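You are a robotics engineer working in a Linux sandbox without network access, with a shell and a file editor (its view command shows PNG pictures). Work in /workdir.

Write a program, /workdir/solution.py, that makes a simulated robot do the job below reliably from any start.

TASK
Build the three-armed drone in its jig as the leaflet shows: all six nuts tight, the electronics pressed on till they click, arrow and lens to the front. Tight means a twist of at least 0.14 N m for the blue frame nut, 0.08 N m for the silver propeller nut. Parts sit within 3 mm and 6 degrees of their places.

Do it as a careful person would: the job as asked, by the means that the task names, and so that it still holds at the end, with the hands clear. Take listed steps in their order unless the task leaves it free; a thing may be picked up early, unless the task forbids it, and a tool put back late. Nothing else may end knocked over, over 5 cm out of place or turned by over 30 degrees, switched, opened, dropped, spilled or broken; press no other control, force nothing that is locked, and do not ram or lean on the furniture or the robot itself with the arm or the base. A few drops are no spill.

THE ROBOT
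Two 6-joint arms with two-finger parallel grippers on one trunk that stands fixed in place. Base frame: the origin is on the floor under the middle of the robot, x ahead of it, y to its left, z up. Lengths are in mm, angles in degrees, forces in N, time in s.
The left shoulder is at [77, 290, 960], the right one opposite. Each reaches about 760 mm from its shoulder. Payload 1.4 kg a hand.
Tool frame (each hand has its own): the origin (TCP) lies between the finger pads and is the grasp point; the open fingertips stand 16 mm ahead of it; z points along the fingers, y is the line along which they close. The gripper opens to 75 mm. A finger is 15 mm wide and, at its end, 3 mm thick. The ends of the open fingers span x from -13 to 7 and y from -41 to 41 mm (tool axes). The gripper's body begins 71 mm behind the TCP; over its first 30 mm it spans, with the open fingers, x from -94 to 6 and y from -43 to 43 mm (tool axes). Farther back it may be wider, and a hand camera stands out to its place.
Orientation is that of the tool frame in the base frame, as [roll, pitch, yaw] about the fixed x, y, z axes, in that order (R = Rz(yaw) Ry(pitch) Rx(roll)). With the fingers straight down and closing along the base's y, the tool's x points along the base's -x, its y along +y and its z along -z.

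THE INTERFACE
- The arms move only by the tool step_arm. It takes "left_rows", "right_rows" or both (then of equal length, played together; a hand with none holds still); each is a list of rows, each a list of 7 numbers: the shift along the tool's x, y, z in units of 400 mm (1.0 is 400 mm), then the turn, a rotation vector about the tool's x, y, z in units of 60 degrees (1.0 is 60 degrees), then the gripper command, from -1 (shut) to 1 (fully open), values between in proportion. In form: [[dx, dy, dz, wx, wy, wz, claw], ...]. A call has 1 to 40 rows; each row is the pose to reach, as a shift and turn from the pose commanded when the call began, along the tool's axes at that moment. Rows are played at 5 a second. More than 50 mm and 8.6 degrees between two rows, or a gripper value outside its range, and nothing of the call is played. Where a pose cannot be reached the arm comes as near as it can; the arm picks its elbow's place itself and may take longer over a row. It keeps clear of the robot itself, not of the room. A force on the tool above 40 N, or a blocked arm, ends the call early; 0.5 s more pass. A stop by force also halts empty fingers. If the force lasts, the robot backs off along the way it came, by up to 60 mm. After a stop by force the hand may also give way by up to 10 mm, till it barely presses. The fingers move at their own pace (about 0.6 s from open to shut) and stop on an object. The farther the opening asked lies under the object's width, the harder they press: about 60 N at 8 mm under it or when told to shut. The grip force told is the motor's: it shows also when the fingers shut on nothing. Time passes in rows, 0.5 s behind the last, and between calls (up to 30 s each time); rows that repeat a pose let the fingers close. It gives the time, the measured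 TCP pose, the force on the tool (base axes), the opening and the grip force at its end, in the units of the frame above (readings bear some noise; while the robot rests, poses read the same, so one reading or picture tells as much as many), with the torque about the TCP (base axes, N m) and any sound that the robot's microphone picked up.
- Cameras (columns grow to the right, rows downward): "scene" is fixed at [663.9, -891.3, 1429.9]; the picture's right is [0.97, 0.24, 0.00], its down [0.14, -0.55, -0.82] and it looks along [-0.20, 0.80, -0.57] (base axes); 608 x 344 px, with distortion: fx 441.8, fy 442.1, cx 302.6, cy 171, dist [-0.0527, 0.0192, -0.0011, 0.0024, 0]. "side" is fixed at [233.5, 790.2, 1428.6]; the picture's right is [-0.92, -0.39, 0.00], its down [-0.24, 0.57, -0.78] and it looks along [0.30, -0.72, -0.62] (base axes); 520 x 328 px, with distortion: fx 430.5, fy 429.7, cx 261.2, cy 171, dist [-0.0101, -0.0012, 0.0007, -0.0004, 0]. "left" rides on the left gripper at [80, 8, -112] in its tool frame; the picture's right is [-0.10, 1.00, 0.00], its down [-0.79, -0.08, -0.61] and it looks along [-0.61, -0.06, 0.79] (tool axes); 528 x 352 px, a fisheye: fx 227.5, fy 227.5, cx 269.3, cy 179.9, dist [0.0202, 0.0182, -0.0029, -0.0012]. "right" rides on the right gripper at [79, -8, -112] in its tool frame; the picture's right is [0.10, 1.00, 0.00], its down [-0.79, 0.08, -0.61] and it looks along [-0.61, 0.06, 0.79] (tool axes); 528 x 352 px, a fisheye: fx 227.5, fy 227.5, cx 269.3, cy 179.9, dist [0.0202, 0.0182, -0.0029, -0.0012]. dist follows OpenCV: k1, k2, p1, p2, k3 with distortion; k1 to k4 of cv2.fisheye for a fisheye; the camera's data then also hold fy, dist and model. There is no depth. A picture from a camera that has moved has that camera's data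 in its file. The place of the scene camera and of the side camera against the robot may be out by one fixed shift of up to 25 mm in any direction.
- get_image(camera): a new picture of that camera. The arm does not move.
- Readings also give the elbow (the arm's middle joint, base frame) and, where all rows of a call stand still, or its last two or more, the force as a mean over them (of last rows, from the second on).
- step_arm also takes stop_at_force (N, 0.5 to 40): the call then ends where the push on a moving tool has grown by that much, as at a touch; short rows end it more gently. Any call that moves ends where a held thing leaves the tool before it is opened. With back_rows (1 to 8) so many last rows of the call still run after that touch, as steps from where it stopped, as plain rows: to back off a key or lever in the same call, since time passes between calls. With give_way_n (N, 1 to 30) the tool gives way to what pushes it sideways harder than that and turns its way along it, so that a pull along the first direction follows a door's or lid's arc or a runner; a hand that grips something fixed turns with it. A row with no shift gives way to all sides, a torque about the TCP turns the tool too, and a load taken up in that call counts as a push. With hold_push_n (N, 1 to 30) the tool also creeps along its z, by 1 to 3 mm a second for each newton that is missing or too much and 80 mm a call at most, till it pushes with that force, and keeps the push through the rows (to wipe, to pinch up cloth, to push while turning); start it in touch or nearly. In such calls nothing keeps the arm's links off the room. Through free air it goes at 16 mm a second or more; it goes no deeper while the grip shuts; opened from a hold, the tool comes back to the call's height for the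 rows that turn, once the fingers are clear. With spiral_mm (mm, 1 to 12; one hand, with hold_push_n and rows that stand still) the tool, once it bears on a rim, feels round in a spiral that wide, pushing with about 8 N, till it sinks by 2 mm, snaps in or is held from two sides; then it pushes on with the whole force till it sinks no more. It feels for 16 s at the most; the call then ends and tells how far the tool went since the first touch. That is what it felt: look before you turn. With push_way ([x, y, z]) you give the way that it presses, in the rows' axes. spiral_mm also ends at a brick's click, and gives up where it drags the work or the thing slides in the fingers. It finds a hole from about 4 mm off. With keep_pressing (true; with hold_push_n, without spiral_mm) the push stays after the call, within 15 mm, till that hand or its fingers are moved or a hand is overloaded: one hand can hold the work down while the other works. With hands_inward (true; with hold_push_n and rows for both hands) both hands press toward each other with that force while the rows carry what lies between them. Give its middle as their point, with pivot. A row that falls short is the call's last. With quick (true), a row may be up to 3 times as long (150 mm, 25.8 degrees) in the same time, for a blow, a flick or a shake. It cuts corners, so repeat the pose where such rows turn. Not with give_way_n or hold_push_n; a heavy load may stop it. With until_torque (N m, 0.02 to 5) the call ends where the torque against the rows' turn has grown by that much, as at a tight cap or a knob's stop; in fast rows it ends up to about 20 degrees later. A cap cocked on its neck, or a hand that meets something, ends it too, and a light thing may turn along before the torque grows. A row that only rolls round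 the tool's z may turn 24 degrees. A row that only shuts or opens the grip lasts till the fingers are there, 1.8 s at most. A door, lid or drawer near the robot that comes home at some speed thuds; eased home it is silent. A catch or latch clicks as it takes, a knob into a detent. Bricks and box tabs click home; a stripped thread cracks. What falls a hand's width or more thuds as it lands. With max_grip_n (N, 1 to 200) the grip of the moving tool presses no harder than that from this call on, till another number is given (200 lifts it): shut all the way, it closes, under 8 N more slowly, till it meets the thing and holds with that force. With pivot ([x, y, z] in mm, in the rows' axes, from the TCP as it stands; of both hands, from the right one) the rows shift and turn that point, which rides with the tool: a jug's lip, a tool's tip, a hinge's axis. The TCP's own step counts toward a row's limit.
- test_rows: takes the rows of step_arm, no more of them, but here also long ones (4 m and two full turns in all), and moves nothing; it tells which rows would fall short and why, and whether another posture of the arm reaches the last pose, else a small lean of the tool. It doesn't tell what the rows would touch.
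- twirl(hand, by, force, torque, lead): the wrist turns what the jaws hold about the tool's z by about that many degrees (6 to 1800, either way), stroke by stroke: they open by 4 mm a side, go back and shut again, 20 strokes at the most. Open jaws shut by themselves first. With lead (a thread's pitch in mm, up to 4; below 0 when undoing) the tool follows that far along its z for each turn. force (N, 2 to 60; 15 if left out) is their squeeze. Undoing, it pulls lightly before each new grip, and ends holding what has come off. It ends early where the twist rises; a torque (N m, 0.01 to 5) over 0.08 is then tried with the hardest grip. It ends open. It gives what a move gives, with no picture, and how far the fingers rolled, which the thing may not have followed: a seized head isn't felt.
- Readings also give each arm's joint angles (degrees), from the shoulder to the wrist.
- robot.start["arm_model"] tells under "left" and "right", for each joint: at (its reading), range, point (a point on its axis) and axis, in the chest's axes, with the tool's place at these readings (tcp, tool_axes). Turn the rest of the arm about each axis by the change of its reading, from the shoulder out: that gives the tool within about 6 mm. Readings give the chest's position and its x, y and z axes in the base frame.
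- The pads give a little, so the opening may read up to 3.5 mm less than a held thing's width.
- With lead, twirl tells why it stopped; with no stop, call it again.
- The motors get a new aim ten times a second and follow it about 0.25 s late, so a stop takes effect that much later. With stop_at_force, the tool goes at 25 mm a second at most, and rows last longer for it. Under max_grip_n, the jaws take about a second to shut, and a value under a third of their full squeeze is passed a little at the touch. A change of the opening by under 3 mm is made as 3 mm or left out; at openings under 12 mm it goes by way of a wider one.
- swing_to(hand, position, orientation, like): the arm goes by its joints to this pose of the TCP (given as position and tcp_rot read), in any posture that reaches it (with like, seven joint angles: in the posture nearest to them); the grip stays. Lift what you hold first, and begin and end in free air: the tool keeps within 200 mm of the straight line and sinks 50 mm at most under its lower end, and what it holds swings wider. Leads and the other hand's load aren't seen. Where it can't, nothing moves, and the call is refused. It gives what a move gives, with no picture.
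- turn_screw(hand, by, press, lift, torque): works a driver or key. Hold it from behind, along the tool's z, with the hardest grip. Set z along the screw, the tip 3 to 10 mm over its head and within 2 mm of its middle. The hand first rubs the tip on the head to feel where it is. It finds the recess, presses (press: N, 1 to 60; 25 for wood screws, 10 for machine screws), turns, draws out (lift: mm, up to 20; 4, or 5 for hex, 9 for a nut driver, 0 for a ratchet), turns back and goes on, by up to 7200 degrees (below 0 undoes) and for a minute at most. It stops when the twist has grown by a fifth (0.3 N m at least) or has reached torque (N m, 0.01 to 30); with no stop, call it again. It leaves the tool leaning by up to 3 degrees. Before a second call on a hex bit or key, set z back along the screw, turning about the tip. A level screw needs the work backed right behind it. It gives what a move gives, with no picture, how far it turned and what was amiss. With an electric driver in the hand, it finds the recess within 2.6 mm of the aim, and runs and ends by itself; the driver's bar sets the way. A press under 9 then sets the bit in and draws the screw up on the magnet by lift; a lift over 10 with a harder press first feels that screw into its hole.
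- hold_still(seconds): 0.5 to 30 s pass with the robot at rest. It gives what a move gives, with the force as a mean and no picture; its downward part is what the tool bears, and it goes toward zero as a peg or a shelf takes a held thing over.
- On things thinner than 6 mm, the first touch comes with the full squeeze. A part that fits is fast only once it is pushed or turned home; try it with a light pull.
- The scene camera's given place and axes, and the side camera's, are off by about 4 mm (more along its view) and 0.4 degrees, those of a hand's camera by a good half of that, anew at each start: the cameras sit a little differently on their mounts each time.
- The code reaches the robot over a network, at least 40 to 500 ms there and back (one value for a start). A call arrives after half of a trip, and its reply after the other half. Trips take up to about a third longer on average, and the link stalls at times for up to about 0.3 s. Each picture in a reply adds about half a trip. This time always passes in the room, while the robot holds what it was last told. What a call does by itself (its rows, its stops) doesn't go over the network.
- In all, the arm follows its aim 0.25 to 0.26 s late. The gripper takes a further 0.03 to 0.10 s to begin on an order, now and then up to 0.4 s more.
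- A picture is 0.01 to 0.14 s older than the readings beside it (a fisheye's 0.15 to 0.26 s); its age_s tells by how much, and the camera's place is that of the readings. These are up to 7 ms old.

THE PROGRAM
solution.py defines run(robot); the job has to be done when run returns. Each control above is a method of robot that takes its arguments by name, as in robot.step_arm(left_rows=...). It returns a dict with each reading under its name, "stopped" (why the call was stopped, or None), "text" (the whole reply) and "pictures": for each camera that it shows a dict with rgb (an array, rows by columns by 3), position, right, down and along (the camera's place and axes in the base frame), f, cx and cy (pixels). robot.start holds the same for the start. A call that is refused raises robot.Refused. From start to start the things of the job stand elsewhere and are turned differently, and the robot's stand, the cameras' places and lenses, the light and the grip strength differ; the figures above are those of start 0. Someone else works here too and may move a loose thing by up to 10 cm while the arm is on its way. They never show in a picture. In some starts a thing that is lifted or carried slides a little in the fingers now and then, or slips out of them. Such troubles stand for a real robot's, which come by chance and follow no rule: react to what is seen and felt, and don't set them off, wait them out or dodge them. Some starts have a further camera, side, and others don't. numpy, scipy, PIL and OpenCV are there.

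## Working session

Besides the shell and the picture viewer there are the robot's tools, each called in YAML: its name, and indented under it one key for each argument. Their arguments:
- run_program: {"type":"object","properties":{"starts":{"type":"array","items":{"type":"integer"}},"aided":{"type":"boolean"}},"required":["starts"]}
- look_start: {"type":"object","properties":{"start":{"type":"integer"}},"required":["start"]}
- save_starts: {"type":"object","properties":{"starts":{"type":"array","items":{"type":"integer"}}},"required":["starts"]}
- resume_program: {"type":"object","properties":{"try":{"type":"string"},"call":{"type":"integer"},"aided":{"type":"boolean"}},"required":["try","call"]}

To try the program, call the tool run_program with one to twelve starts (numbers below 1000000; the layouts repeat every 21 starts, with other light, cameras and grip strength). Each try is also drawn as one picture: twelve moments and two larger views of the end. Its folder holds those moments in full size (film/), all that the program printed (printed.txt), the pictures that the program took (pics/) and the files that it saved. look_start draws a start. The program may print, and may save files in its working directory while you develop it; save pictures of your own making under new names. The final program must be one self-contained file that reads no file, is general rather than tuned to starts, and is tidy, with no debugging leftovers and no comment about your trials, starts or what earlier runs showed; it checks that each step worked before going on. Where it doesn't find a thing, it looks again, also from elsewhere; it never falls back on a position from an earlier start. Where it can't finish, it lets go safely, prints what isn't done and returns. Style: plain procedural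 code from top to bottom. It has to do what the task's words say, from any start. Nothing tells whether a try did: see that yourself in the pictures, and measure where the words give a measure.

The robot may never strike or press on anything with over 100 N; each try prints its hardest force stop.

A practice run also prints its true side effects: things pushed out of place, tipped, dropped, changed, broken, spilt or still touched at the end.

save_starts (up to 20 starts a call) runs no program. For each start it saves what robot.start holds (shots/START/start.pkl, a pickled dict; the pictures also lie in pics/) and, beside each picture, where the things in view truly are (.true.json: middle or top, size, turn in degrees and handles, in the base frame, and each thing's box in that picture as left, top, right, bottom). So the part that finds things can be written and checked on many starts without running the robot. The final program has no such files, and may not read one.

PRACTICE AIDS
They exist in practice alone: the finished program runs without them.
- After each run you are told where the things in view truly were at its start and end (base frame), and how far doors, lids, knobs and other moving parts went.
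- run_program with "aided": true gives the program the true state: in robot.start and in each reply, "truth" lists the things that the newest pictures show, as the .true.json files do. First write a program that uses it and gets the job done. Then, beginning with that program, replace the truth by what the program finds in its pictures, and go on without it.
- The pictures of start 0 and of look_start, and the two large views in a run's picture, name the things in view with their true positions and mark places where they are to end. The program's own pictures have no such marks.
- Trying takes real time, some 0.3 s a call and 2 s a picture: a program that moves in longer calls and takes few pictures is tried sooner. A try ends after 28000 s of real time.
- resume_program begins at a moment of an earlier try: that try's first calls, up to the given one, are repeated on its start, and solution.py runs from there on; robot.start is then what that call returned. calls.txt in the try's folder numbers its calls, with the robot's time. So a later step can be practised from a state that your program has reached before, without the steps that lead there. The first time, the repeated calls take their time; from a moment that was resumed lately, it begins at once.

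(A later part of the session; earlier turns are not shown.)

```bash
cd /workdir; cat src/j_survey.py src/k_build.py
```

```text
# ---------------------------------------------------------------- looking round

def begin(robot):
    """The job's record: the hands, the model of their errors, and the parts found so far."""
    job = dict(robot=robot, troubles=(Setback, robot.Refused), clicks=0, jig=None, parts=[], lost=[], to_come=[], model=np.r_[0, 0, 0, ERRORS, ERRORS],
               doubt=np.diag(np.r_[30, 30, 8, ERRORS_SPREAD, ERRORS_SPREAD] ** 2), left={}, right={})
    take_readings(job, robot.start)
    for hand in HANDS:
        picture = robot.start["pictures"][hand]
        job[hand].update(aim=job[hand]["read"], opening=75.0, held=None, mount=find_mount(job, hand, picture), lens=make_view(picture))
        level = tool_at(SHOULDER[hand] + [390, 0, -110])
        learn(job, lambda model: (level, true_pose(job, hand, level, model)), np.diag([2, 2, 1, 1e4, 1e4, 1e4]))
    return job


def nearer_hand(point):
    return HANDS[bool(point[1] < 0)]


def look_at(job, hand, point, distance=270, twist=0, pitch=-5):
    """Takes a hand to where its camera shows a point clear of the fingers, about as asked, and takes a picture."""
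    asked = [(d, slant, t, p) for d in range(distance, 560, 25) for slant in (10, 18, 25) for t in (twist, twist / 2, 0)
             for p in range(-20, 46, 5)]
    asked.sort(key=lambda a: (a[0] - distance) / 4 + abs(a[1] - 14) + abs(a[2] - twist) + abs(a[3] - pitch))
    for d, slant, t, p in asked:
        at = tool_at(point, bearing(hand, point) + t, p) @ pose(
            [d * np.sin(np.radians(slant)) - 80, 0, 112 - d * np.cos(np.radians(slant))])
        if at[2, 3] > MAT_TOP + 115 and ease(hand, at) > 10:
            break
    park(job, other(hand))
    travel(job, hand, at, 75)
    return snap(job, hand)


def set_jig(job, at):
    seat = dict(base=dict(at=at), place=(0, 0, 0), yaw=0)
    job.update(jig=at, parts=[dict(kind="lower plate", state="fitted", at=at, seat=seat, play=[1.5, 1.5, 0.3, 0.6, 0.6, 1.2])])


def spot_jig(job, point):
    """Looks at a point; tells the jig's likeliest pose in that picture and the share of its edges found there."""
    stand = merged([(SHAPES["jig"], np.eye(4)), (SHAPES["lower plate"], np.eye(4))])
    view, best = look_at(job, nearer_hand(point), [*point, MAT_TOP], 320), (0, None)
    mask_out(view, view["near"])
    for score, at in search([view], stand, np.eye(4), pose([*point, MAT_TOP + 1]), (250, 250), range(0, 360, 8), 2):
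        for turn in (0, 180):
            at = at @ pose(turn=[0, 0, turn])
            share = fit([view], stand, slide(view, stand, at, 36, rolls=(-5, -2.5, 0, 2.5, 5)), [12, 12, 12, 5, 5, 5],
                        reaches=(8, 6, 4, 3, 2, 1.5), pivot=view["tool"][:3, 3], prior=at)[1]
            say("jig?", score, share, at[:3, 3], heading(at))  #DBG
            best = (share, at) if share > best[0] else best
    return best


def find_jig(job):
    """Looks for the jig from several places. Tells whether it was found."""
    for point in ([450, 60], [450, -60], [430, 300], [430, -300], [600, 150], [600, -150], [280, 100], [280, -100]):
        share, at = spot_jig(job, point)
        if share > 0.6 and np.linalg.norm(at[:2, 3] - point) > 100:
            share, at = spot_jig(job, at[:2, 3])
        if share > 0.7:
            job["model"][:3] = at[0, 3], at[1, 3], heading(at)
            set_jig(job, at)
            return True
    return False


def survey(job, spots=((-70, 170), (-330, -165, 0, 165, 330)), **more):
    """Pictures of the whole mat and its surroundings."""
    points = [carry(job["jig"], [x, y, 0]) for k, y in enumerate(spots[1]) for x in spots[0][::(-1) ** k]]
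    views = []
    for hand in HANDS:
        for point in points:
            if nearer_hand(point) == hand:
                views.append(look_at(job, hand, point, **more))
                sight(job, views[-1:])
    return views


def calibrate(job):
    """Learns the jig's place and the arms' errors from pictures of the jig, taken in different postures."""
    views = []
    for hand in HANDS:
        for k, (distance, twist, pitch) in enumerate(((270, 0, 0), (240, 75, -5), (240, -75, -5), (240, 0, 40))):
            views.append(look_at(job, hand, carry(job["jig"], [20, 0, 0]), distance, twist, pitch))
            sight(job, views[-1:], wide=k < 3)
            set_jig(job, jig_pose(job["model"]))
    job["doubt"][:3], job["doubt"][:, :3] = 0, 0
    for view in views:
        if view["seen"] is not None:
            place_view(job, view, job["jig"] @ view["seen"])
    return [view for view in views if view["seen"] is not None]


def table_area(job):
    return job["jig"] @ pose([52, 0, -1]), (240, 430)


def look_for(job, point, **more):
    """Looks for the missing parts round a point, from one place and, while they are missing or doubtful, from others."""
    views, known = [], {id(part): part for part in job["parts"]}
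    for twist in (0, 50, -50):
        job["parts"] = [part for part in job["parts"] if id(part) in known or not doubtful(part)]
        if any(missing(job, kind) for kind in KIT):
            views.append(look_at(job, nearer_hand(point), [*point[:2], MAT_TOP], twist=twist, **more))
            sight(job, views[-1:])
            strike_gone(job, views[-1])
            find_parts(job, views, pose([*point[:2], MAT_TOP]), (160, 160))


def look_again(job, wanted):
    """Looks for lost parts where they were last and then, as long as one is wanted, everywhere."""
    for _ in range(12):
        if job["lost"]:
            look_for(job, job["lost"].pop(), distance=240)
    for spots, twist in ((((-70, 170), (-330, -165, 0, 165, 330)), 30), (((-120, 40, 200), (-370, -220, -70, 70, 220, 370)), -30)):
        if wanted():
            find_parts(job, survey(job, spots, distance=230, twist=twist), *table_area(job))


def loose(job, kind):
    return [part for part in job["parts"] if upright(part["kind"]) == kind and part["state"] == "loose"]


# ---------------------------------------------------------------- the leaflet's steps
# A seat: the kind of part, which earlier part bears it (0 is the lower plate) and its place and heading there,
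# how high over that the part rests until it is pressed or turned home, and how much higher it first meets the seat.

TIGHT = [0.3, 0.3, 0.4, 0.3, 0.3, 0.3]


def seat_for(kind, on, place, yaw=0, rest=0.0, entry=0.0, play=TIGHT, clicks=False, **more):
    return dict(kind=kind, on=on, place=place, yaw=yaw, rest=rest, entry=entry, play=play, clicks=clicks, part=None, **more)


def leaflet(base):
    seats = [
        *[seat_for("arm", 0, (*stud, 30.7), yaw, entry=24, play=TIGHT[:5] + [2]) for stud, yaw in zip(STUDS, (90, -90, 0))],
        seat_for("plate", 0, (0, 0, 40), entry=14.5, play=[0.4, 0.4, 1.5, 0.5, 10, 0.5]),
        *[seat_for("frame nut", 0, (*stud, 42.5), rest=5.5, entry=6.3, play=[0.3, 0.3, 10, 1, 1, 1], over=4, pinch=8.5, squeeze=200, twist=0.24) for stud in STUDS],
        *[seat_for(kind, 4, (*POCKETS[kind][:2], 3), rest=1.5, entry=4, clicks=True) for kind in ("battery", "controller", "camera", "receiver")],
        seat_for("antenna", 4, (-78, -21, 6.5), rest=2, entry=7, clicks=True),
        seat_for("GPS", 4, (38, -19, 27.7), rest=1.2, entry=6.7, clicks=True),
        *[seat_for("propeller", on, (82, 0, 26.3), 90, entry=19, play=[0.4, 0.4, 0.5, 1, 1, 360], fall=9) for on in (1, 2, 3)],
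        *[seat_for("propeller nut", on, (82, 0, 34.3), rest=5, entry=5, play=[0.3, 0.3, 10, 1, 1, 1], over=13 + on, pinch=6.5, squeeze=22, twist=0.15) for on in (1, 2, 3)]]
    for seat in seats:
        seat["base"] = dict(at=goal_of(seats[seat["on"] - 1])) if seat["on"] else base
    return seats


def last_seat(job, kind):
    return [seat for seat in job["seats"] if seat["kind"] == upright(kind)][-1]


def pick(job, part, way):
    """Picks a part up as a carry says."""
    say("PLAN", part["kind"], way[3], way[0], way[4][2, 3] > 760, way[1]["name"], way[4][:2, 3])  #DBG
    job["target"] = part
    take(job, way[3], part, *way[1:3])


def restage(job, part, way):
    pick(job, part, way)
    job["lost"].append(part["at"][:3, 3])
    put_down(job, *way[3:])
    job["target"] = None


def free_up(job, part):
    """If a part is hard to pick up, moves a neighbour that bars the way, or combs the part. Tells whether it did."""
    kind, at, rating = part["kind"], part["at"], access(job, part)
    if rating > -22:
        return False
    near = [p for p in job["parts"] if p["state"] == "loose" and 0 < np.linalg.norm(gap(p["at"], at)[:3]) < 230]
    alone = best_way(kind, at, [at], obstacles(job, part, *near), False)
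    if alone and alone[0] > rating + 8:
        neighbour = min(near, key=lambda p: room_rating(kind, alone[1], at, carry(p["at"], skin(SHAPES[p["kind"]])), 12))
        way = best_stage(job, neighbour, last_seat(job, neighbour["kind"]))[0]
        if way:
            restage(job, neighbour, way)
            return True
    hand, tools = best_comb(job, part, rating + 6) if kind == "propeller" or rating == -np.inf else (None, None)
    if hand:
        comb(job, hand, part, tools)
    return hand is not None


def set_up(job, part):
    """Rights a tipped part, or takes a step toward that. Tells whether it did."""
    way = best_way(part["kind"], part["at"], upright_goals(job, part, 3), obstacles(job, part), False, -25)
    if way is None and free_up(job, part):
        return True
    way = way or best_stage(job, part, last_seat(job, part["kind"]))[0]
    if way:
        restage(job, part, way)
    return way is not None


def bring_nearer(job):
    """Deals with one part that is tipped or would be hard to pick up when its turn has come. Tells whether there was one."""
    if any(set_up(job, part) for part in job["parts"] if part["state"] == "loose" and part["kind"] not in KIT):
        return True
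    rated = [(access(by_then(job, last_seat(job, p["kind"])), p), p) for p in job["parts"] if p["state"] == "loose" and p["kind"] in KIT]
    for later, part in sorted(rated, key=lambda entry: entry[0]):
        if later < -22 or later < min(access(job, part) - 4, -8):
            say("HARD", part["kind"], later, access(job, part), part["at"][:2, 3])  #DBG
            if free_up(job, part):
                return True
            way = best_stage(job, part, last_seat(job, part["kind"]))[0]
            if way:
                restage(job, part, way)
                return True
    return False


def make_room(job):
    """Finds all parts, and brings the awkward ones nearer while the drone is not yet in the way."""
    wanted = sum(KIT.values())
    for part in filter(doubtful, job["parts"][1:]):
        forget(job, part, part["at"][:3, 3])
    for _ in range(16):
        try:
            recover(job)
            look_again(job, lambda: len(job["parts"]) - 1 < wanted)
            wanted = len(job["parts"]) - 1
            if not bring_nearer(job):
                return
        except job["troubles"] as reason:
            print(f"Setback: {reason}.")
            say("SETBACK", reason, job["robot"].n)  #DBG


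def fetch(job, seat):
    """Picks up a part for a seat, by way of a handier place if need be. Gives the hand that holds it."""
    kind = seat["kind"]
    for staged in range(8):
        look_again(job, lambda: not loose(job, kind))
        if any(set_up(job, part) for part in loose(job, kind) if part["kind"] != kind):
            continue
        parts = [part for part in loose(job, kind) if part["kind"] == kind]
        if not parts:
            raise Setback(f"no upright {kind} is to be seen")
        astray = [part for part in parts if np.linalg.norm(gap(part["at"], goal_of(seat))[:3]) < 25]
        ways = [(best_way(kind, part["at"], goals_of(seat), obstacles(job, part)), part) for part in astray or parts]
        way, part = max(ways, key=lambda entry: entry[0][0] if entry[0] else -np.inf)
        rating, exact = way[0] if way else -np.inf, True
        for _, candidate in ways if rating < -7 and (staged == 0 or not way) else ():
            first, onward = best_stage(job, candidate, seat)
            if first and min(onward, first[0] + 8) - 4 > rating:
                way, part, rating, exact = first, candidate, min(onward, first[0] + 8) - 4, False
        if rating < -14 and staged < 3 and free_up(job, part):
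            continue
        if not way:
            raise Setback(f"no way to reach the {kind}")
        if exact:
            pick(job, part, way)
            if kind == "propeller":
                seat["yaw"] = heading(inverse(seat["base"]["at"]) @ way[4] @ way[2]["tool"] @ part["grip"])
            return way[3]
        restage(job, part, way)
    raise Setback(f"the {kind} cannot be brought within easy reach")


def is_seated(job, hand, seat, part, rest):
    """Looks, if need be from several places, whether a part sits on its seat, and notes where it is. None if it is not seen."""
    goal, best, views = raised(goal_of(seat), rest), (0, None), look_both(job, hand)
    starts = {"plate": [about([-7, 0, 0], turn=[0, tip, 0]) for tip in (0, -4.5, -9)],
              "propeller": [pose(turn=yaw * UP) for yaw in range(0, 180, 9)]}.get(part["kind"], [np.eye(4)])
    slack = [1.5, 1.5, 2, 1.5, 2.5, 8 if part["kind"] == "propeller" else 2]
    for twist in (None, 50, -50, 0):
        if twist is not None:
            views = views[-1:] + [look_at(job, hand, goal[:3, 3], 200, twist)]
            sight(job, views[-1:])
        best = max([best] + [fit_part(job, part, goal @ start, views, slack) for start in starts], key=lambda entry: entry[0])
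        miss = offset(part["kind"], goal if best[1] is None else best[1], goal)
        say("CHECK", part["kind"], best[0], miss)  #DBG
        truth(job, goal[:3, 3], {"frame nut": "blue", "propeller nut": "silver", "propeller": "orange"}.get(part["kind"], part["kind"]))  #DBG
        seated = np.linalg.norm(miss[:3]) < 3 and np.abs(miss[3:]).max() < 4 + max(seat["play"][3:5])
        if best[0] > 0.4 and seated:
            break
    part["at"] = best[1] if best[0] > 0.4 else goal
    return seated if best[0] > 0.4 else None


def press_home(job):
    """Presses the electronics again, the last one first, until as many clicks hold as there are of them."""
    seats = [seat for seat in job["seats"] if seat["clicks"] and seat["part"]]
    for seat in seats[-1:] + seats[::-1]:
        if job["clicks"] < len(seats):
            press_on_top(job, seat)
    if job["clicks"] < len(seats):
        print("Not all of the electronics were heard to click.")
    job["clicks"] = len(seats)


def fill(job, seat):
    """Puts a part on a seat, unless one is there already, and makes it fast."""
    part = seat["part"]
    if part and "twist" in seat and seat["turned"] < 360 and not is_seated(job, nearer_hand(part["at"][:3, 3]), seat, part, seat["rest"]):
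        forget(job, part, part["at"][:3, 3])
        seat["part"] = None
    if seat["part"] is None:
        hand = fetch(job, seat)
        part, clicks = job[hand]["held"], job["clicks"]
        dump(job, "held%d" % (len(job["built"]) - 1))  #DBG
        insert(job, hand, seat)
        let_go(job, hand)
        job["target"] = None
        if "twist" in seat:
            part["at"] = raised(goal_of(seat), seat["rest"])
        elif not is_seated(job, hand, seat, part, seat["rest"] * (job["clicks"] == clicks)) and job["clicks"] == clicks:
            job["target"] = part
            raise Setback(f"the {part['kind']} is not on its seat")
        part.update(state="fitted", seat=seat, play=seat["play"])
        seat.update(part=part, turned=0)
    if "twist" in seat:
        dump(job, "rest%d" % (len(job["built"]) - 1))  #DBG
        hand, under = tighten(job, seat, part), job["built"][seat["over"]]
        part["at"] = goal_of(seat)
        if under["kind"] == "plate":
            under.update(at=goal_of(under["seat"]), play=TIGHT)
        else:
            is_seated(job, hand, under["seat"], under, 0)
        if seat["turned"] < 5 * 360 and is_seated(job, hand, seat, part, 0) is False:
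            raise Setback(f"the {seat['kind']} has not run all the way down")
    press_home(job)


def recover(job):
    """After a setback: sets down what is held, clears the hands, and has the part in question looked for anew."""
    for hand in HANDS:
        part = job[hand]["held"]
        if part:
            slide_to(job, hand, above(hand, true_pose(job, hand), 35), 5)
            put_down(job, hand, part["at"])
        elif true_pose(job, hand)[2, 3] < MAT_TOP + 100:
            back_off(job, hand, 9 * (job[hand]["opening"] == 0))
    if job.get("target") is not None and any(p is job["target"] for p in job["parts"]):
        forget(job, job["target"], job["target"]["at"][:3, 3])
    job["target"] = None


def assemble(job):
    """Goes through the leaflet's steps, trying each several times, as far as it gets."""
    for seat in job["seats"][len(job["built"]) - 1:]:
        seat["base"] = job["built"][seat["on"]]
        dump(job, "seat%d" % (len(job["built"]) - 1))  #DBG
        for attempt in range(5):
            try:
                if attempt:
                    recover(job)
                fill(job, seat)
                job["built"].append(seat["part"])
                break
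            except job["troubles"] as reason:
                print(f"Setback: {reason}.")
                say("SETBACK", reason, job["robot"].n)  #DBG
        else:
            return


def run(robot):
    robot = Timed(robot)  #DBG
    job = begin(robot)
    if not find_jig(job):
        print("Not done: the jig was not found.")
        return
    find_parts(job, calibrate(job) + survey(job), *table_area(job))
    job.update(built=job["parts"][:1], seats=leaflet(job["parts"][0]))
    make_room(job)
    assemble(job)
    left = [seat["kind"] for seat in job["seats"][len(job["built"]) - 1:]]
    for _ in range(3):
        try:
            recover(job)
            for hand in HANDS:
                park(job, hand)
            break
        except job["troubles"] as reason:
            print(f"Setback: {reason}.")
    print("Not fitted: " + ", ".join(left) + "." if left else "The drone is built.")
    robot.report()  #DBG
```

```bash
cd /workdir; cat src/h_planning.py
```

```text
# ---------------------------------------------------------------- room for the hand, ways and grasps

# Where a part may be pinched: point, width, headings of the hand in the part's axes, and a handicap.
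# Rough pinches let the part turn in the fingers, and serve only to bring it nearer.
ANY, SQUARE, ALONG, ACROSS, ROUGH = range(0, 360, 15), (0, 90, 180, 270), (0, 180), (90, 270), 10
PINCHES = {
    "arm": [((18, 0, 6), 14, ALONG, 0), ((42, 0, 7), 14, ALONG, 1), ((-10, 0, 6), 14, ALONG, 4), ((60, 0, 6), 14, ALONG, 3),
            ((82, 0, 19), 23.5, ANY, ROUGH)],
    "plate": [((-42, 0, 4), 60, ALONG, 0), ((-30, 0, 4), 60, ALONG, 0), ((38, 0, 3), 60, ALONG, 3), ((-70, 0, 3), 60, ALONG, 5),
              ((62, 0, 3), 60, ALONG, 5), ((38, -19, 22), 4, ANY, ROUGH)],
    "frame nut": [((0, 0, 7), 17, ANY, 0)],
    "battery": [((0, 0, 12), 28, ACROSS, 0), ((0, 0, 12), 54, ALONG, 1), ((0, 14, 12), 28, ACROSS, 3), ((0, -14, 12), 28, ACROSS, 3),
                ((0, 0, 12), 44, (60, 75, 105, 120, 240, 255, 285, 300), ROUGH), ((0, 0, 12), 60, (15, 30, 150, 165, 195, 210, 330, 345), ROUGH),
                *[((0, y, 12), 36, [a + b for a in ACROSS for b in (-30, -15, 0, 15, 30)], ROUGH + 1) for y in (-19, 19)]],
    "controller": [((0, 0, 10), 34, SQUARE, 0), ((0, 0, 10), 46, ANY, ROUGH),
                   *[((x, y, 10), 40, (a - 15, a, a + 15), ROUGH + 1) for x, y, a in ((-10, 0, 0), (0, -10, 90), (10, 0, 180), (0, 10, 270))]],
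    "camera": [((0, 0, 13), 19, ALONG, 0), ((0, 0, 13), 26, ANY, ROUGH), ((-4.5, 0, 13), 27, ANY, ROUGH + 2)],
    "receiver": [((0, 0, 10), 18, ALONG, 0), ((0, 0, 10), 14, ACROSS, 0), ((0, 0, 10), 23, ANY, ROUGH)],
    "antenna": [((0, 0, 43), 14.6, ANY, 0), ((0, 0, 24), 3.6, ANY, 2)],
    "GPS": [((0, 0, 13), 25.4, ANY, 0)],
    "propeller": [((0, 0, 5.5), 15, ALONG, 0), ((0, 0, 5.5), 38, [a + b for a in ALONG for b in (-30, -15, 15, 30, 45)], ROUGH),
                  ((0, 0, 5.5), 38, (135, 315), ROUGH + 14),
                  *[((x, 0, 4), 42 - 0.6 * abs(x), [a + b for a in ALONG], ROUGH + abs(x / 20) ** 3 + abs(b) / 2)
                    for x in (-30, 30, -37, 37, -43, 43, -47, 47) for b in (-15, 0, 15)]],
    "propeller nut": [((0, 0, 7), 16.4, ANY, 0)],
}
# Balls that hold a hand (middle in the tool's axes, radius), and five along its arm.
BALLS = np.array([[0, 0, 0, 40], [-25, 0, -40, 55], [-44, 0, -85, 72], [-44, 0, -135, 60], [-44, 0, -175, 55], [25, 0, -120, 35],
                  [75, 0, -115, 35], *[[0, 0, 0, 55]] * 5])


def skin(form, spacing=3.0):
    """Points on the edges and the upper faces of a shape."""
    if "skin" not in form:
        count = np.ceil(np.linalg.norm(form["b"] - form["a"], axis=1) / spacing).astype(int)
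        points = [np.linspace(a, b, n + 1) for a, b, n in zip(form["a"], form["b"], count)]
        low, high = form["a"].min(0), form["a"].max(0)
        floor = np.mgrid[low[0]:high[0]:spacing, low[1]:high[1]:spacing, 0:1].reshape(3, -1).T
        rays = unit(floor - 1e5 * UP)
        far = cast([(form, np.eye(4))], 1e5 * UP, rays)[0]
        points = np.concatenate(points + [1e5 * UP + rays[far < np.inf] * far[far < np.inf, None]])
        form["skin"] = points[np.unique(np.round(points / 1.5), axis=0, return_index=True)[1]]
    return form["skin"]


def obstacles(job, *left_out):
    return np.concatenate([np.zeros((0, 3))] + [carry(at, skin(form)) for form, at in bodies(job, *left_out) + job["to_come"]])


@functools.lru_cache(maxsize=None)
def hand_solids(width, opening):
    """The half of the hand at positive y, with the room that a finger sweeps between a width and an opening."""
    a, b = width / 2, opening / 2
    waist = rect(-25, 7, a, b + 7.5)
    return [solid(waist, -11, 16, BLACK, rect(-4.5, 7, a, b + 3)), solid(rect(-78, 7, a + 2, b + 36), -71, -11, BLACK, waist),
            solid(rect(-100, -45, -1, max(50, b + 42)), -64, -46, BLACK),
            solid(rect(-108, 10, -1, max(50, b + 42)), -100, -64, BLACK), solid(rect(-140, -10, -1, 40), -250, -100, BLACK),
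            solid(rect(-15, 88, -1, 18), -130, -118, BLACK),
            solid(rect(-11, 11, -1, 26), -22, 2, BLACK, at=pose([80, 0, -112], [0, -37.6, 0]))]


def hand_hull(opening):
    hull = np.concatenate([np.linspace(s["v"][a], s["v"][b], 7) for s in hand_solids(0, opening) for a, b in s["edges"][:, :2]])
    return np.r_[hull, hull * [1, -1, 1]]


def room(tools, points, width, opening):
    """For each tool pose, how far the hand stays from the points and its body from the mat, and how high its tips are."""
    solids = hand_solids(width, opening)
    corners = np.concatenate([s["v"] for s in solids])
    corners = np.r_[corners, corners * [1, -1, 1]]
    heights = tools[:, 2, :3] @ corners.T + tools[:, 2, 3:] - MAT_TOP
    out = np.minimum(heights[:, corners[:, 2] < -40].min(1) / 2 - 1, 15)
    for k, tool in enumerate(tools):
        x, y, z = local = tool[:3, :3].T @ points.T - (tool[:3, 3] @ tool[:3, :3])[:, None]
        local[1] = np.abs(y)
        local = local[:, (z < 23) & (y < opening / 2 + 22 - 0.5 * z) & (np.abs(x) < np.minimum(30 - 1.8 * z, 155))]
        for s in solids:
            out[k] = (s["normals"] @ local - s["offsets"][:, None]).max(0).min(initial=out[k])
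    return out, heights.min(1)


def pinch_at(point, yaw, pitch, depth=4):
    """The tool pose whose fingertips reach past a point by a depth."""
    return tool_at(point, yaw, pitch) @ pose([-1.2 - 3 * np.sin(np.radians(pitch)), 0, depth - 16])


def tipped_pinches(kind):
    """The pinches of the upright part that close level after it has tipped, and rough ones about its middle."""
    form, found = SHAPES[kind], []
    for point, width, yaws, handicap in PINCHES[upright(kind)]:
        lines = [(form["rest"] @ tool_at(point, yaw))[:3, 1] for yaw in yaws]
        found.append((carry(form["rest"], point), width, [round(np.degrees(np.arctan2(-x, y))) for x, y, z in lines if abs(z) < 0.12], handicap))
    for yaw in ANY:
        along, across, height = carry(pose(turn=-yaw * UP), skin(form)).T
        near = np.abs(along) < 10
        middle = carry(pose(turn=yaw * UP), [0, (across[near].min() + across[near].max()) / 2, 0.55 * height[near].max()])
        found += [(middle, np.ptp(across[near]), [yaw], ROUGH + np.ptp(across[near]) / 15)] * bool(np.ptp(across[near]) < 45)
    return found


def grasps(kind):
    """All ways to hold a part: the tool's pose in the part's axes, the width, a merit, and a number shared by alike ones."""
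    form = SHAPES[kind]
    if "grasps" not in form:
        found, groups, period = [], {}, 360 // SYMMETRY.get(kind, 1)
        for k, (point, width, yaws, handicap) in enumerate(PINCHES[kind] if kind in KIT else tipped_pinches(kind)):
            blade = (np.sign(point[0]) if kind in KIT else 1.25) * (upright(kind) == "propeller")
            for yaw in yaws:
                pinch = (*carry(pose(turn=-yaw * UP), point).round(1), yaw % period, handicap)
                for pitch in (*range(-50, 30, 10), *range(28, 47, 3), *range(48, 57, 2)):
                    for depth in (2.5, 4, 5.5, 7.5):
                        found.append(dict(tool=pinch_at(point, yaw, pitch, depth), width=width, rough=handicap >= ROUGH, name=(k, yaw, pitch, depth),
                                          merit=depth - 1.5 - handicap - 0.12 * abs(pitch - 5), blade=blade,
                                          way=(pinch, pitch), group=groups.setdefault((pinch, pitch, depth), len(groups))))
        form.update(grasps=found, fits={}, **{key: np.array([g[key] for g in found]) for key in ("tool", "merit", "rough", "blade", "group")})
    return form["grasps"]


def tool_on(at, grasp):
    """The tool's pose for a grasp, or for all of a shape's. A blade is pinched with the tips on the ground, however it leans."""
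    if not np.any(grasp["blade"]):
        return at @ grasp["tool"]
    return np.where(np.not_equal(grasp["blade"], 0)[..., None, None], pose([*at[:2, 3], MAT_TOP], heading(at) * UP), at) @ grasp["tool"]


def rolled_back(grasp):
    """A pinched blade stands up on edge. This turns the hand so that the propeller falls the right way up when let go."""
    return about(4 * UP, 3 * abs(grasp["blade"]) * UP, np.array([-27, -6, 0]) * grasp["blade"])


def spare_rating(spare, least):
    return np.where(spare > least, 4 * np.log(np.clip(spare, 1, 30) / 30), -np.inf)


def reach_rating(hand, tools, hover, least):
    """From 0 down, how near to the arm's limits tool poses are; -inf where they are beyond them or lie too flat."""
    usable = (np.abs(tools[..., 2, 1]) < 0.3) & (tools[..., 2, 2] < -0.5)
    return spare_rating(usable * np.minimum(ease(hand, tools), ease(hand, raised(tools, hover))), least)


def room_rating(kind, grasp, at, points, extra):
    """From 0 down, how much room a grasp of a part at a pose has, with the fingers extra mm wider; -inf with none."""
    form, width, tool = SHAPES[kind], grasp["width"], tool_on(at, grasp)
    if grasp["group"] not in form["fits"]:
        form["fits"][grasp["group"]] = room(raised(grasp["tool"], 1000)[None], skin(form) + 1000 * UP, width + 3, width + 3)[0][0] > 0.4
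    if not form["fits"][grasp["group"]]:
        return -np.inf
    free, low = room(np.array([tool, raised(tool, 12)]), points, width, min(width + extra, 75))
    if free.min() < 0.3 or low[0] < min(carry(at, form["a"])[:, 2].min() - MAT_TOP, 0) - 0.5:
        return -np.inf
    over = points[points[:, 2] > tool[2, 3]]
    free = min(*free, *room(np.array([raised(tool, height) for height in (24, 36, 48)]), over, width, min(width + extra, 75))[0] - 1.5, 6)
    return 6 * np.log((free + 0.6) / 6.6) if free >= 0.3 else -np.inf


def best_carry(hand, kind, start, goal, points, exact=True, floor=-80.0):
    """The best alike grasps to take a part at one pose and to put it at another: (rating, taking, putting) or None."""
    every, form, best = grasps(kind), SHAPES[kind], None
    reach = [reach_rating(hand, tool_on(start, form), 0, 3), reach_rating(hand, tool_on(goal, form), 25, 8 if exact else 3)]
    hopes = np.full((3, form["group"].max() + 1), -np.inf)
    for row, values in zip(hopes, (*reach, np.where(form["rough"] & exact, -np.inf, form["merit"]))):
        np.maximum.at(row, form["group"], values)
    for group in np.argsort(-hopes.sum(0)):
        if hopes[:, group].sum() <= floor:
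            break
        rating, chosen = hopes[:, group].sum(), []
        for side, (at, extra) in enumerate(((start, 12), (goal, 7))):
            top, members = (floor - rating + hopes[side, group], None), np.flatnonzero(form["group"] == group)
            for k in members[np.argsort(-reach[side][members], kind="stable")]:
                if reach[side][k] > top[0]:
                    value = reach[side][k] + room_rating(kind, every[k], at, points, extra)
                    top = (value, every[k]) if value > top[0] else top
            if top[1] is None:
                break
            rating += top[0] - hopes[side, group]
            chosen.append(top[1])
        if len(chosen) == 2:
            floor, best = rating, (rating, *chosen)
    return best


def best_way(kind, start, goals, points, exact=True, floor=-80.0):
    """The best carry by either hand to one of some goals: (rating, taking, putting, hand, goal) or None."""
    best = None
    for hand in HANDS:
        for goal in goals:
            found = best_carry(hand, kind, start, goal, points, exact, floor)
            floor, best = (found[0], (*found, hand, goal)) if found else (floor, best)
    return best


def promise(kind, at, points, exact, stages):
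    """For poses on the mat (places x headings), how well a hand could carry a part between them and a given pose."""
    every, form, best = grasps(kind), SHAPES[kind], np.full(stages.shape[:2], -np.inf)
    for hand in HANDS:
        hopes = reach_rating(hand, tool_on(at, form), 25 * exact, 8 if exact else 3) + np.where(form["rough"] & exact, -np.inf, form["merit"])
        tried = set()
        for k in np.argsort(-hopes)[:np.isfinite(hopes).sum()]:
            if len(tried) < 6 and every[k]["way"] not in tried:
                rating = hopes[k] + room_rating(kind, every[k], at, points, 7 if exact else 12)
                if rating > -np.inf:
                    tried.add(every[k]["way"])
                    best = np.maximum(best, rating + reach_rating(hand, stages @ every[k]["tool"], 0, 10))
    turns = SYMMETRY.get(kind, 1)
    return np.tile(best.reshape(len(best), turns, -1).max(1), turns)


def goals_of(seat):
    """The poses in which a part may be brought to rest on a seat."""
    return [raised(goal_of(dict(seat, yaw=yaw)), seat["rest"]) for yaw in (range(0, 180, 15) if seat["kind"] == "propeller" else [seat["yaw"]])]


def by_then(job, seat=None):
    """The job as it will stand when a seat's turn has come, or at the end."""
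    before = list(itertools.takewhile(lambda s: s is not seat, job["seats"][len(job["built"]) - 1:]))
    gone = {s["kind"] for s in before} - {seat and seat["kind"]}
    return dict(job, parts=[p for p in job["parts"] if p["state"] != "loose" or upright(p["kind"]) not in gone],
                to_come=[(SHAPES[s["kind"]], goal) for s in before for goal in goals_of(s)[::2]])


def access(job, part, *left_out):
    """How well a part can be picked up as it lies; -inf if not at all."""
    return (best_way(part["kind"], part["at"], [part["at"]], obstacles(job, part, *left_out), False) or [-np.inf])[0]


def stages_for(job, part, rest=np.eye(4)):
    """Poses of a part on the mat (places x headings), and for each 0 if it is free now and later, else -inf."""
    body, heights = carry(rest, skin(SHAPES[part["kind"]])[::2]) * [1, 1, 0], np.maximum(height_map(job, part), height_map(by_then(job), part))
    places = carry(job["jig"], level_grid(MAT_HALF - 15)[::10, ::10].reshape(-1, 3) + [*MAT_MIDDLE, -1])
    turns = np.array([pose(turn=[0, 0, heading(job["jig"]) + yaw]) @ pose(-body.mean(0)) for yaw in range(0, 360, 15)])
    free = np.zeros((len(places), len(turns)))
    for k, turn in enumerate(turns):
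        spots = places[:, None] + carry(turn, body)
        on_mat = (np.abs(carry(inverse(job["jig"]), spots)[..., :2] - MAT_MIDDLE) < MAT_HALF - 2 + 10 * (part["kind"] == "plate")).all((1, 2))
        free[:, k] = np.where(on_mat & (heights[map_cells(spots)].max(1) <= MAT_TOP), 0, -np.inf)
    return np.array([pose(place) for place in places])[:, None] @ turns @ rest, free


def roominess(job, part, places):
    return np.minimum(KDTree(obstacles(job, part)[:, :2]).query(places[:, :2])[0], 110)


def upright_goals(job, part, count):
    """Poses on some roomy places near the robot in which to let go of a tipped part."""
    stages, free = stages_for(job, part, SHAPES[part["kind"]]["righted"])
    places, goals = stages[..., :3, 3].mean(1), []
    hopes = roominess(job, part, places) - np.abs(reach_to(places) - 400) / 3 + free.max(1)
    for _ in range(count):
        k = hopes.argmax()
        goals += list(stages[k, free[k] == 0][::2])
        hopes[np.linalg.norm(places - places[k], axis=1) < 70] = -np.inf
    return goals


def best_stage(job, part, seat):
    """The carry to a free place on the mat from where a part best goes on to a seat, or is righted, and the rating of that."""
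    kind, now, exact = part["kind"], obstacles(job, part), part["kind"] in KIT
    goals, then = (goals_of(seat)[::2], obstacles(by_then(job, seat), part)) if exact else (upright_goals(job, part, 1), now)
    stages, free = stages_for(job, part)
    places, far = stages[..., :3, 3].mean(1), np.maximum(reach_to(stages[..., 3]) - 450, 0) / 25
    handy = -45 - np.linalg.norm(stages[..., :2, 3] - [380, 0], axis=-1) / 20
    onward = np.max([handy] + [promise(kind, goal, then, exact, stages) for goal in goals], 0)
    hopes = free + promise(kind, part["at"], now, False, stages) + onward - far
    hopes += (-np.linalg.norm(places - goal_of(seat)[:3, 3], axis=1) / 150 if exact else roominess(job, part, places) / 10)[:, None]
    best = (-np.inf, None, None)
    for _ in range(10):
        cell = np.unravel_index(hopes.argmax(), hopes.shape)
        first = best_way(kind, part["at"], [stages[cell]], now, False) if hopes[cell] > -np.inf else None
        put = first and stages[cell] @ rolled_back(first[2]) @ first[2]["tool"]
        if first and ease(first[3], put) > 3 and room(put[None], now, first[2]["width"], first[2]["width"])[0][0] > 0.2:
            second = (best_way(kind, stages[cell], goals, then, exact) or [handy[cell]])[0]
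            worth = first[0] / 2 + second - far[cell]
            best = (worth, first, second) if worth > best[0] else best
        hopes[np.linalg.norm(places - places[cell[0]], axis=1) < 45] -= 3
    return best[1:]


def ground_under(job, place):
    return MAT_TOP if (np.abs(carry(inverse(job["jig"]), place)[:2] - MAT_MIDDLE) < MAT_HALF).all() else MAT_TOP - 2


def combings(hand, part):
    """Ways for a fingertip that turn a propeller end-on to a hand or draw another part nearer: spots, the part's pose after, a handicap.

    A propeller that is pushed clockwise, on its blade's high edge, may roll over.
    """
    middle, inward = part["at"][:3, 3], toward_shoulder(hand, part["at"])
    if part["kind"] != "propeller":
        behind = np.max((middle - carry(part["at"], skin(SHAPES[part["kind"]]))) @ inward) + 10
        return [(middle + np.arange(-behind, 40, 4)[:, None] * inward, pose(35 * inward) @ part["at"], 0)]
    skew = wrap(heading(part["at"]) - bearing(hand, middle), 180)
    return [(np.array([middle + carry(pose(turn=angle * UP), side * far * inward) for angle in np.linspace(
        np.sign(turn) * (lead + 6) + turn, np.sign(turn) * lead, 16)]), about(middle, turn=-turn * UP) @ part["at"], far / 10 - side + 8 * (turn > 0))
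        for turn in (skew, skew - 180) if 10 < abs(turn) < 140 for side in (1, -1) for far, lead in ((32, 24), (44, 14))]


def best_comb(job, part, least):
    """The hand and the tool poses that comb a part best with shut fingers, which reach farthest with the camera aside."""
    points, heights, best = obstacles(job, part), height_map(job, part), (-np.inf, None, None)
    for hand in HANDS:
        for spots, after, handicap in combings(hand, part):
            then = access(job, dict(part, at=after), part)
            if then < least:
                continue
            handicap += min(-then, 60) / 2 + 10 * (heights[map_cells(carry(after, skin(SHAPES[part["kind"]])))].max() > MAT_TOP + 1)
            for roll, pitch in itertools.product((90, -90, 70, -70), range(21, 60, 2)):
                tip = tool_at(2.5 * UP, bearing(hand, spots[0]), pitch) @ pose(turn=roll * UP) @ pose([-1, 0, -15])
                tools = np.array([pose([*spot[:2], ground_under(job, spot)]) @ tip for spot in spots])
                rating = spare_rating(ease(hand, tools).min(), 3) - handicap - pitch / 10
                if rating > best[0] and room(raised(tools[::3], 5), points + 5 * UP, 0, 0)[0].min() > 1:
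                    best = (rating, hand, tools)
    return best[1:]


def height_map(job, *left_out):
    """The greatest height within about 14 mm of each place of a 4 mm grid."""
    heights, points = np.full((300, 400), MAT_TOP, np.float32), obstacles(job, *left_out)
    np.maximum.at(heights, map_cells(points), points[:, 2])
    heights, (front, sides) = cv2.dilate(heights, cv2.getStructuringElement(cv2.MORPH_ELLIPSE, (9, 9))), map_cells(BOARD * [[1, -1, 1], [1, 1, 1]])
    heights[:front[0], sides[0]:sides[1]] = BOARD[2]
    return heights


def map_cells(points):
    return tuple(np.clip((points[..., k] + shift) / 4, 0, last).astype(int) for k, shift, last in ((0, 100, 299), (1, 800, 399)))


def above(hand, at, height):
    """A pose raised, and drawn in or tilted where it would else come nearer to the arm's limits."""
    inward, across = toward_shoulder(hand, at), np.cross(UP, toward_shoulder(hand, at))
    changes = np.mgrid[0:150:2, -30:31:2].reshape(2, -1).T
    ways = np.tile(np.eye(4), (len(changes), 1, 1))
    ways[:, :3, :3] = Rotation.from_rotvec(changes[:, 1:] * across, degrees=True).as_matrix() @ at[:3, :3]
    ways[:, :3, 3] = at[:3, 3] + height * UP + changes[:, :1] * inward
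    lack = np.maximum(min(ease(hand, at), 8) - 0.1 - ease(hand, ways), 0)
    return ways[np.argmin(100 * lack + np.abs(changes) @ [1, 3])]


def route(job, hand, goal, opening=0):
    """A way up, over everything that is known, past the other arm and down to a pose: the rise and the rest, or None."""
    start, part, heights = wish(job, hand), job[hand]["held"], height_map(job)
    hull, beside = hand_hull(round(max(job[hand]["width"], opening))), true_pose(job, other(hand))[None]
    hull = np.r_[hull, carry(part["grip"], skin(SHAPES[part["kind"]])[::3])] if part else hull
    least = min(15, apart(hand, np.array([start, goal]), beside).min() - 3)
    for inward in (0, 80, 160):
        for level in np.arange(min(start[2, 3], goal[2, 3]), 1000, 10):
            ends = [above(hand, at, max(level - at[2, 3], 0)) for at in (start, goal)]
            drawn = [pose(inward * toward_shoulder(hand, at)) @ at for at in ends if inward]
            stops = [ends[0], *[at for at in drawn if ease(hand, at) > 5], ends[1]]
            way = [at for a, b in zip(stops, stops[1:]) for at in arc(hand, a, b)]
            points = np.array([carry(at, hull) for at in [ends[0]] + way])
            if (points[..., 2] - heights[map_cells(points)]).min() > 10:
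                break
        rise = line(start, ends[0], 12) + [ends[0]] if np.linalg.norm(gap(start, ends[0])[:3]) > 3 else []
        way += [ends[1]] + line(ends[1], goal, 12) if np.linalg.norm(gap(goal, ends[1])[:3]) > 3 else []
        if apart(hand, np.array(rise + way), beside).min() > least:
            return rise, way + [goal]
    return None


def arc(hand, start, goal):
    """Poses from one (left out) to another, with each joint turning evenly."""
    a, b, way = joints_for(hand, start)[0], joints_for(hand, goal)[0], gap(start, goal)
    count = int(max(np.linalg.norm(way[:3]) / 28, np.linalg.norm(way[3:]) / 6, np.abs(b - a).max() / 6)) + 2
    return [tool_for(hand, q) for q in np.linspace(a, b, count)[1:]]


def travel(job, hand, goal, opening=None):
    """Takes a hand through free air to a pose, and sets its opening on the way."""
    way = route(job, hand, goal, opening or 0)
    if way is None:
        raise Setback("the other arm is in the way")
    move(job, hand, way[0] + ([] if opening is None else [opening]) + way[1])
    behind = np.linalg.norm(gap(job[hand]["read"], job[hand]["aim"])[:3])
    if behind > 30:
        raise Setback(f"the {hand} arm is held up")
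    if behind > 9:
        say("ADRIFT", hand, gap(job[hand]["read"], job[hand]["aim"]))  #DBG
        aim_at(job, hand, job[hand]["aim"])
        say("  then", gap(job[hand]["read"], job[hand]["aim"]))  #DBG


def home_of(hand):
    side = np.sign(SHOULDER[hand][1])
    return tool_at([290, 420 * side, 960], 25 * side, 15)


def park(job, hand):
    """Takes a hand out of the way, after the other one if that bars the way."""
    if np.linalg.norm(gap(home_of(hand), wish(job, hand))[:3]) > 30:
        if route(job, hand, home_of(hand)) is None:
            travel(job, other(hand), home_of(other(hand)))
        travel(job, hand, home_of(hand))


def limb(hand, tools):
    """Middles of the balls that hold a hand and its arm, for tool poses."""
    swing, lift, elbow = np.radians(joints_for(hand, tools)[0].T[:3, :, None])
    out = np.cos(swing) * [1, 0, 0] + np.sin(swing) * [0, 1, 0]
    upper, fore = (np.sin(a) * out + np.cos(a) * UP for a in (lift, lift + elbow - np.radians(BEND)))
    arm = [SHOULDER[hand] + 20 * out + a * UPPER * upper + b * FORE * fore for a, b in ((0.6, 0), (1, 0), (1, 0.33), (1, 0.67), (1, 1))]
    return np.concatenate([tools[:, None, :3, 3] + BALLS[:-5, :3] @ tools[:, :3, :3].swapaxes(1, 2), np.stack(arm, 1)], 1)


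def apart(hand, tools, beside):
    """How far an arm stays, at each of some tool poses, from the other one at all of its poses beside."""
    far = np.linalg.norm(limb(hand, tools)[:, None, :, None] - limb(other(hand), beside)[None, :, None], axis=-1)
    return (far - BALLS[:, 3] - BALLS[:, 3:]).min((1, 2, 3))


def best_watch(job, hand, part, tool, sink):
    """The pose from which the other hand's camera best tells how far a part lies from the camera of a hand at a pose."""
    form, at, watcher = SHAPES[part["kind"]], tool @ part["grip"], other(hand)
    point, mount, fingers = at[:3, 3] + 5 * UP, job[watcher]["mount"], finger_shape(75)
    view, turns, sights = dict(job[watcher]["lens"], at=mount), [], []
    for slant, turn, pitch in itertools.product((38, 50, 62), range(-80, 81, 20), range(0, 50, 10)):
        lined, ray = tool_at([0, 0, 0], turn, pitch), tool_at([0, 0, 0], 0, slant)[:3, 2]
        rays = (ray + np.r_[0.2 * np.eye(3), -0.2 * np.eye(3)]) @ lined[:3, :3]
        if in_picture(view, project(view, mount[:3, 3] + 100 * rays), 8).all() and (cast([(fingers, np.eye(4))], mount[:3, 3], rays)[1] < 0).all():
            turns.append(lined @ pose(-mount[:3, 3])), sights.append(ray)
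    tools = np.array([pose(point, [0, 0, yaw]) @ pose(-far * ray) @ lined for far in (190, 230, 280, 340)
                      for yaw in range(0, 360, 12) for lined, ray in zip(turns, sights)])
    tools = tools[(ease(watcher, tools) > 12) & (tools[:, 2, 3] > MAT_TOP + 30)]
    beside = np.array([raised(tool, -sink), tool, above(hand, tool, 60)])
    swept = np.concatenate([carry(over @ part["grip"], skin(form)[::25]) for over in beside])
    free = np.minimum(apart(watcher, tools, beside), np.min(
        np.linalg.norm(limb(watcher, tools)[:, :3, None] - swept, axis=-1) - BALLS[:3, 3:], (1, 2)))
    tools, rated = tools[np.argsort(-free)[:np.sum(free > 24)]], []
    heights, hull, tried = height_map(job), hand_hull(75), set()
    others, ray = bodies(job, near=point), unit(point - (tool @ job[hand]["mount"])[:3, 3])
    for watch, spare in zip(tools, -np.sort(-free)):
        eye, points = tuple(carry(watch, mount[:3, 3]).round()), carry(watch, hull)
        if eye not in tried and (points[:, 2] - heights[map_cells(points)]).min() > 15:
            tried.add(eye)
            view.update(at=watch @ mount, near=[(finger_shape(part["width"]), tool @ pose([x, 0, 2])) for x in (-2, 2)])
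            edges = outline(view, form, at, others, most=120)
            points = carry(at, edges["local"])
            rates = edge_rates(view, points, edges["normal"]) @ ray * np.exp(-0.5 * (np.linalg.norm(points - point, axis=1) / 60) ** 2)
            worth = np.sum(edges["trust"] * np.tanh(np.linalg.norm(edges["step"], axis=1) / 40) * np.abs(rates) ** 1.3)
            rated.append((worth * min(1, 0.6 + spare / 120), watch))
    rated.sort(key=lambda entry: -entry[0])
    return next((watch for worth, watch in rated[:20] if route(job, watcher, watch, 75)), None)
```

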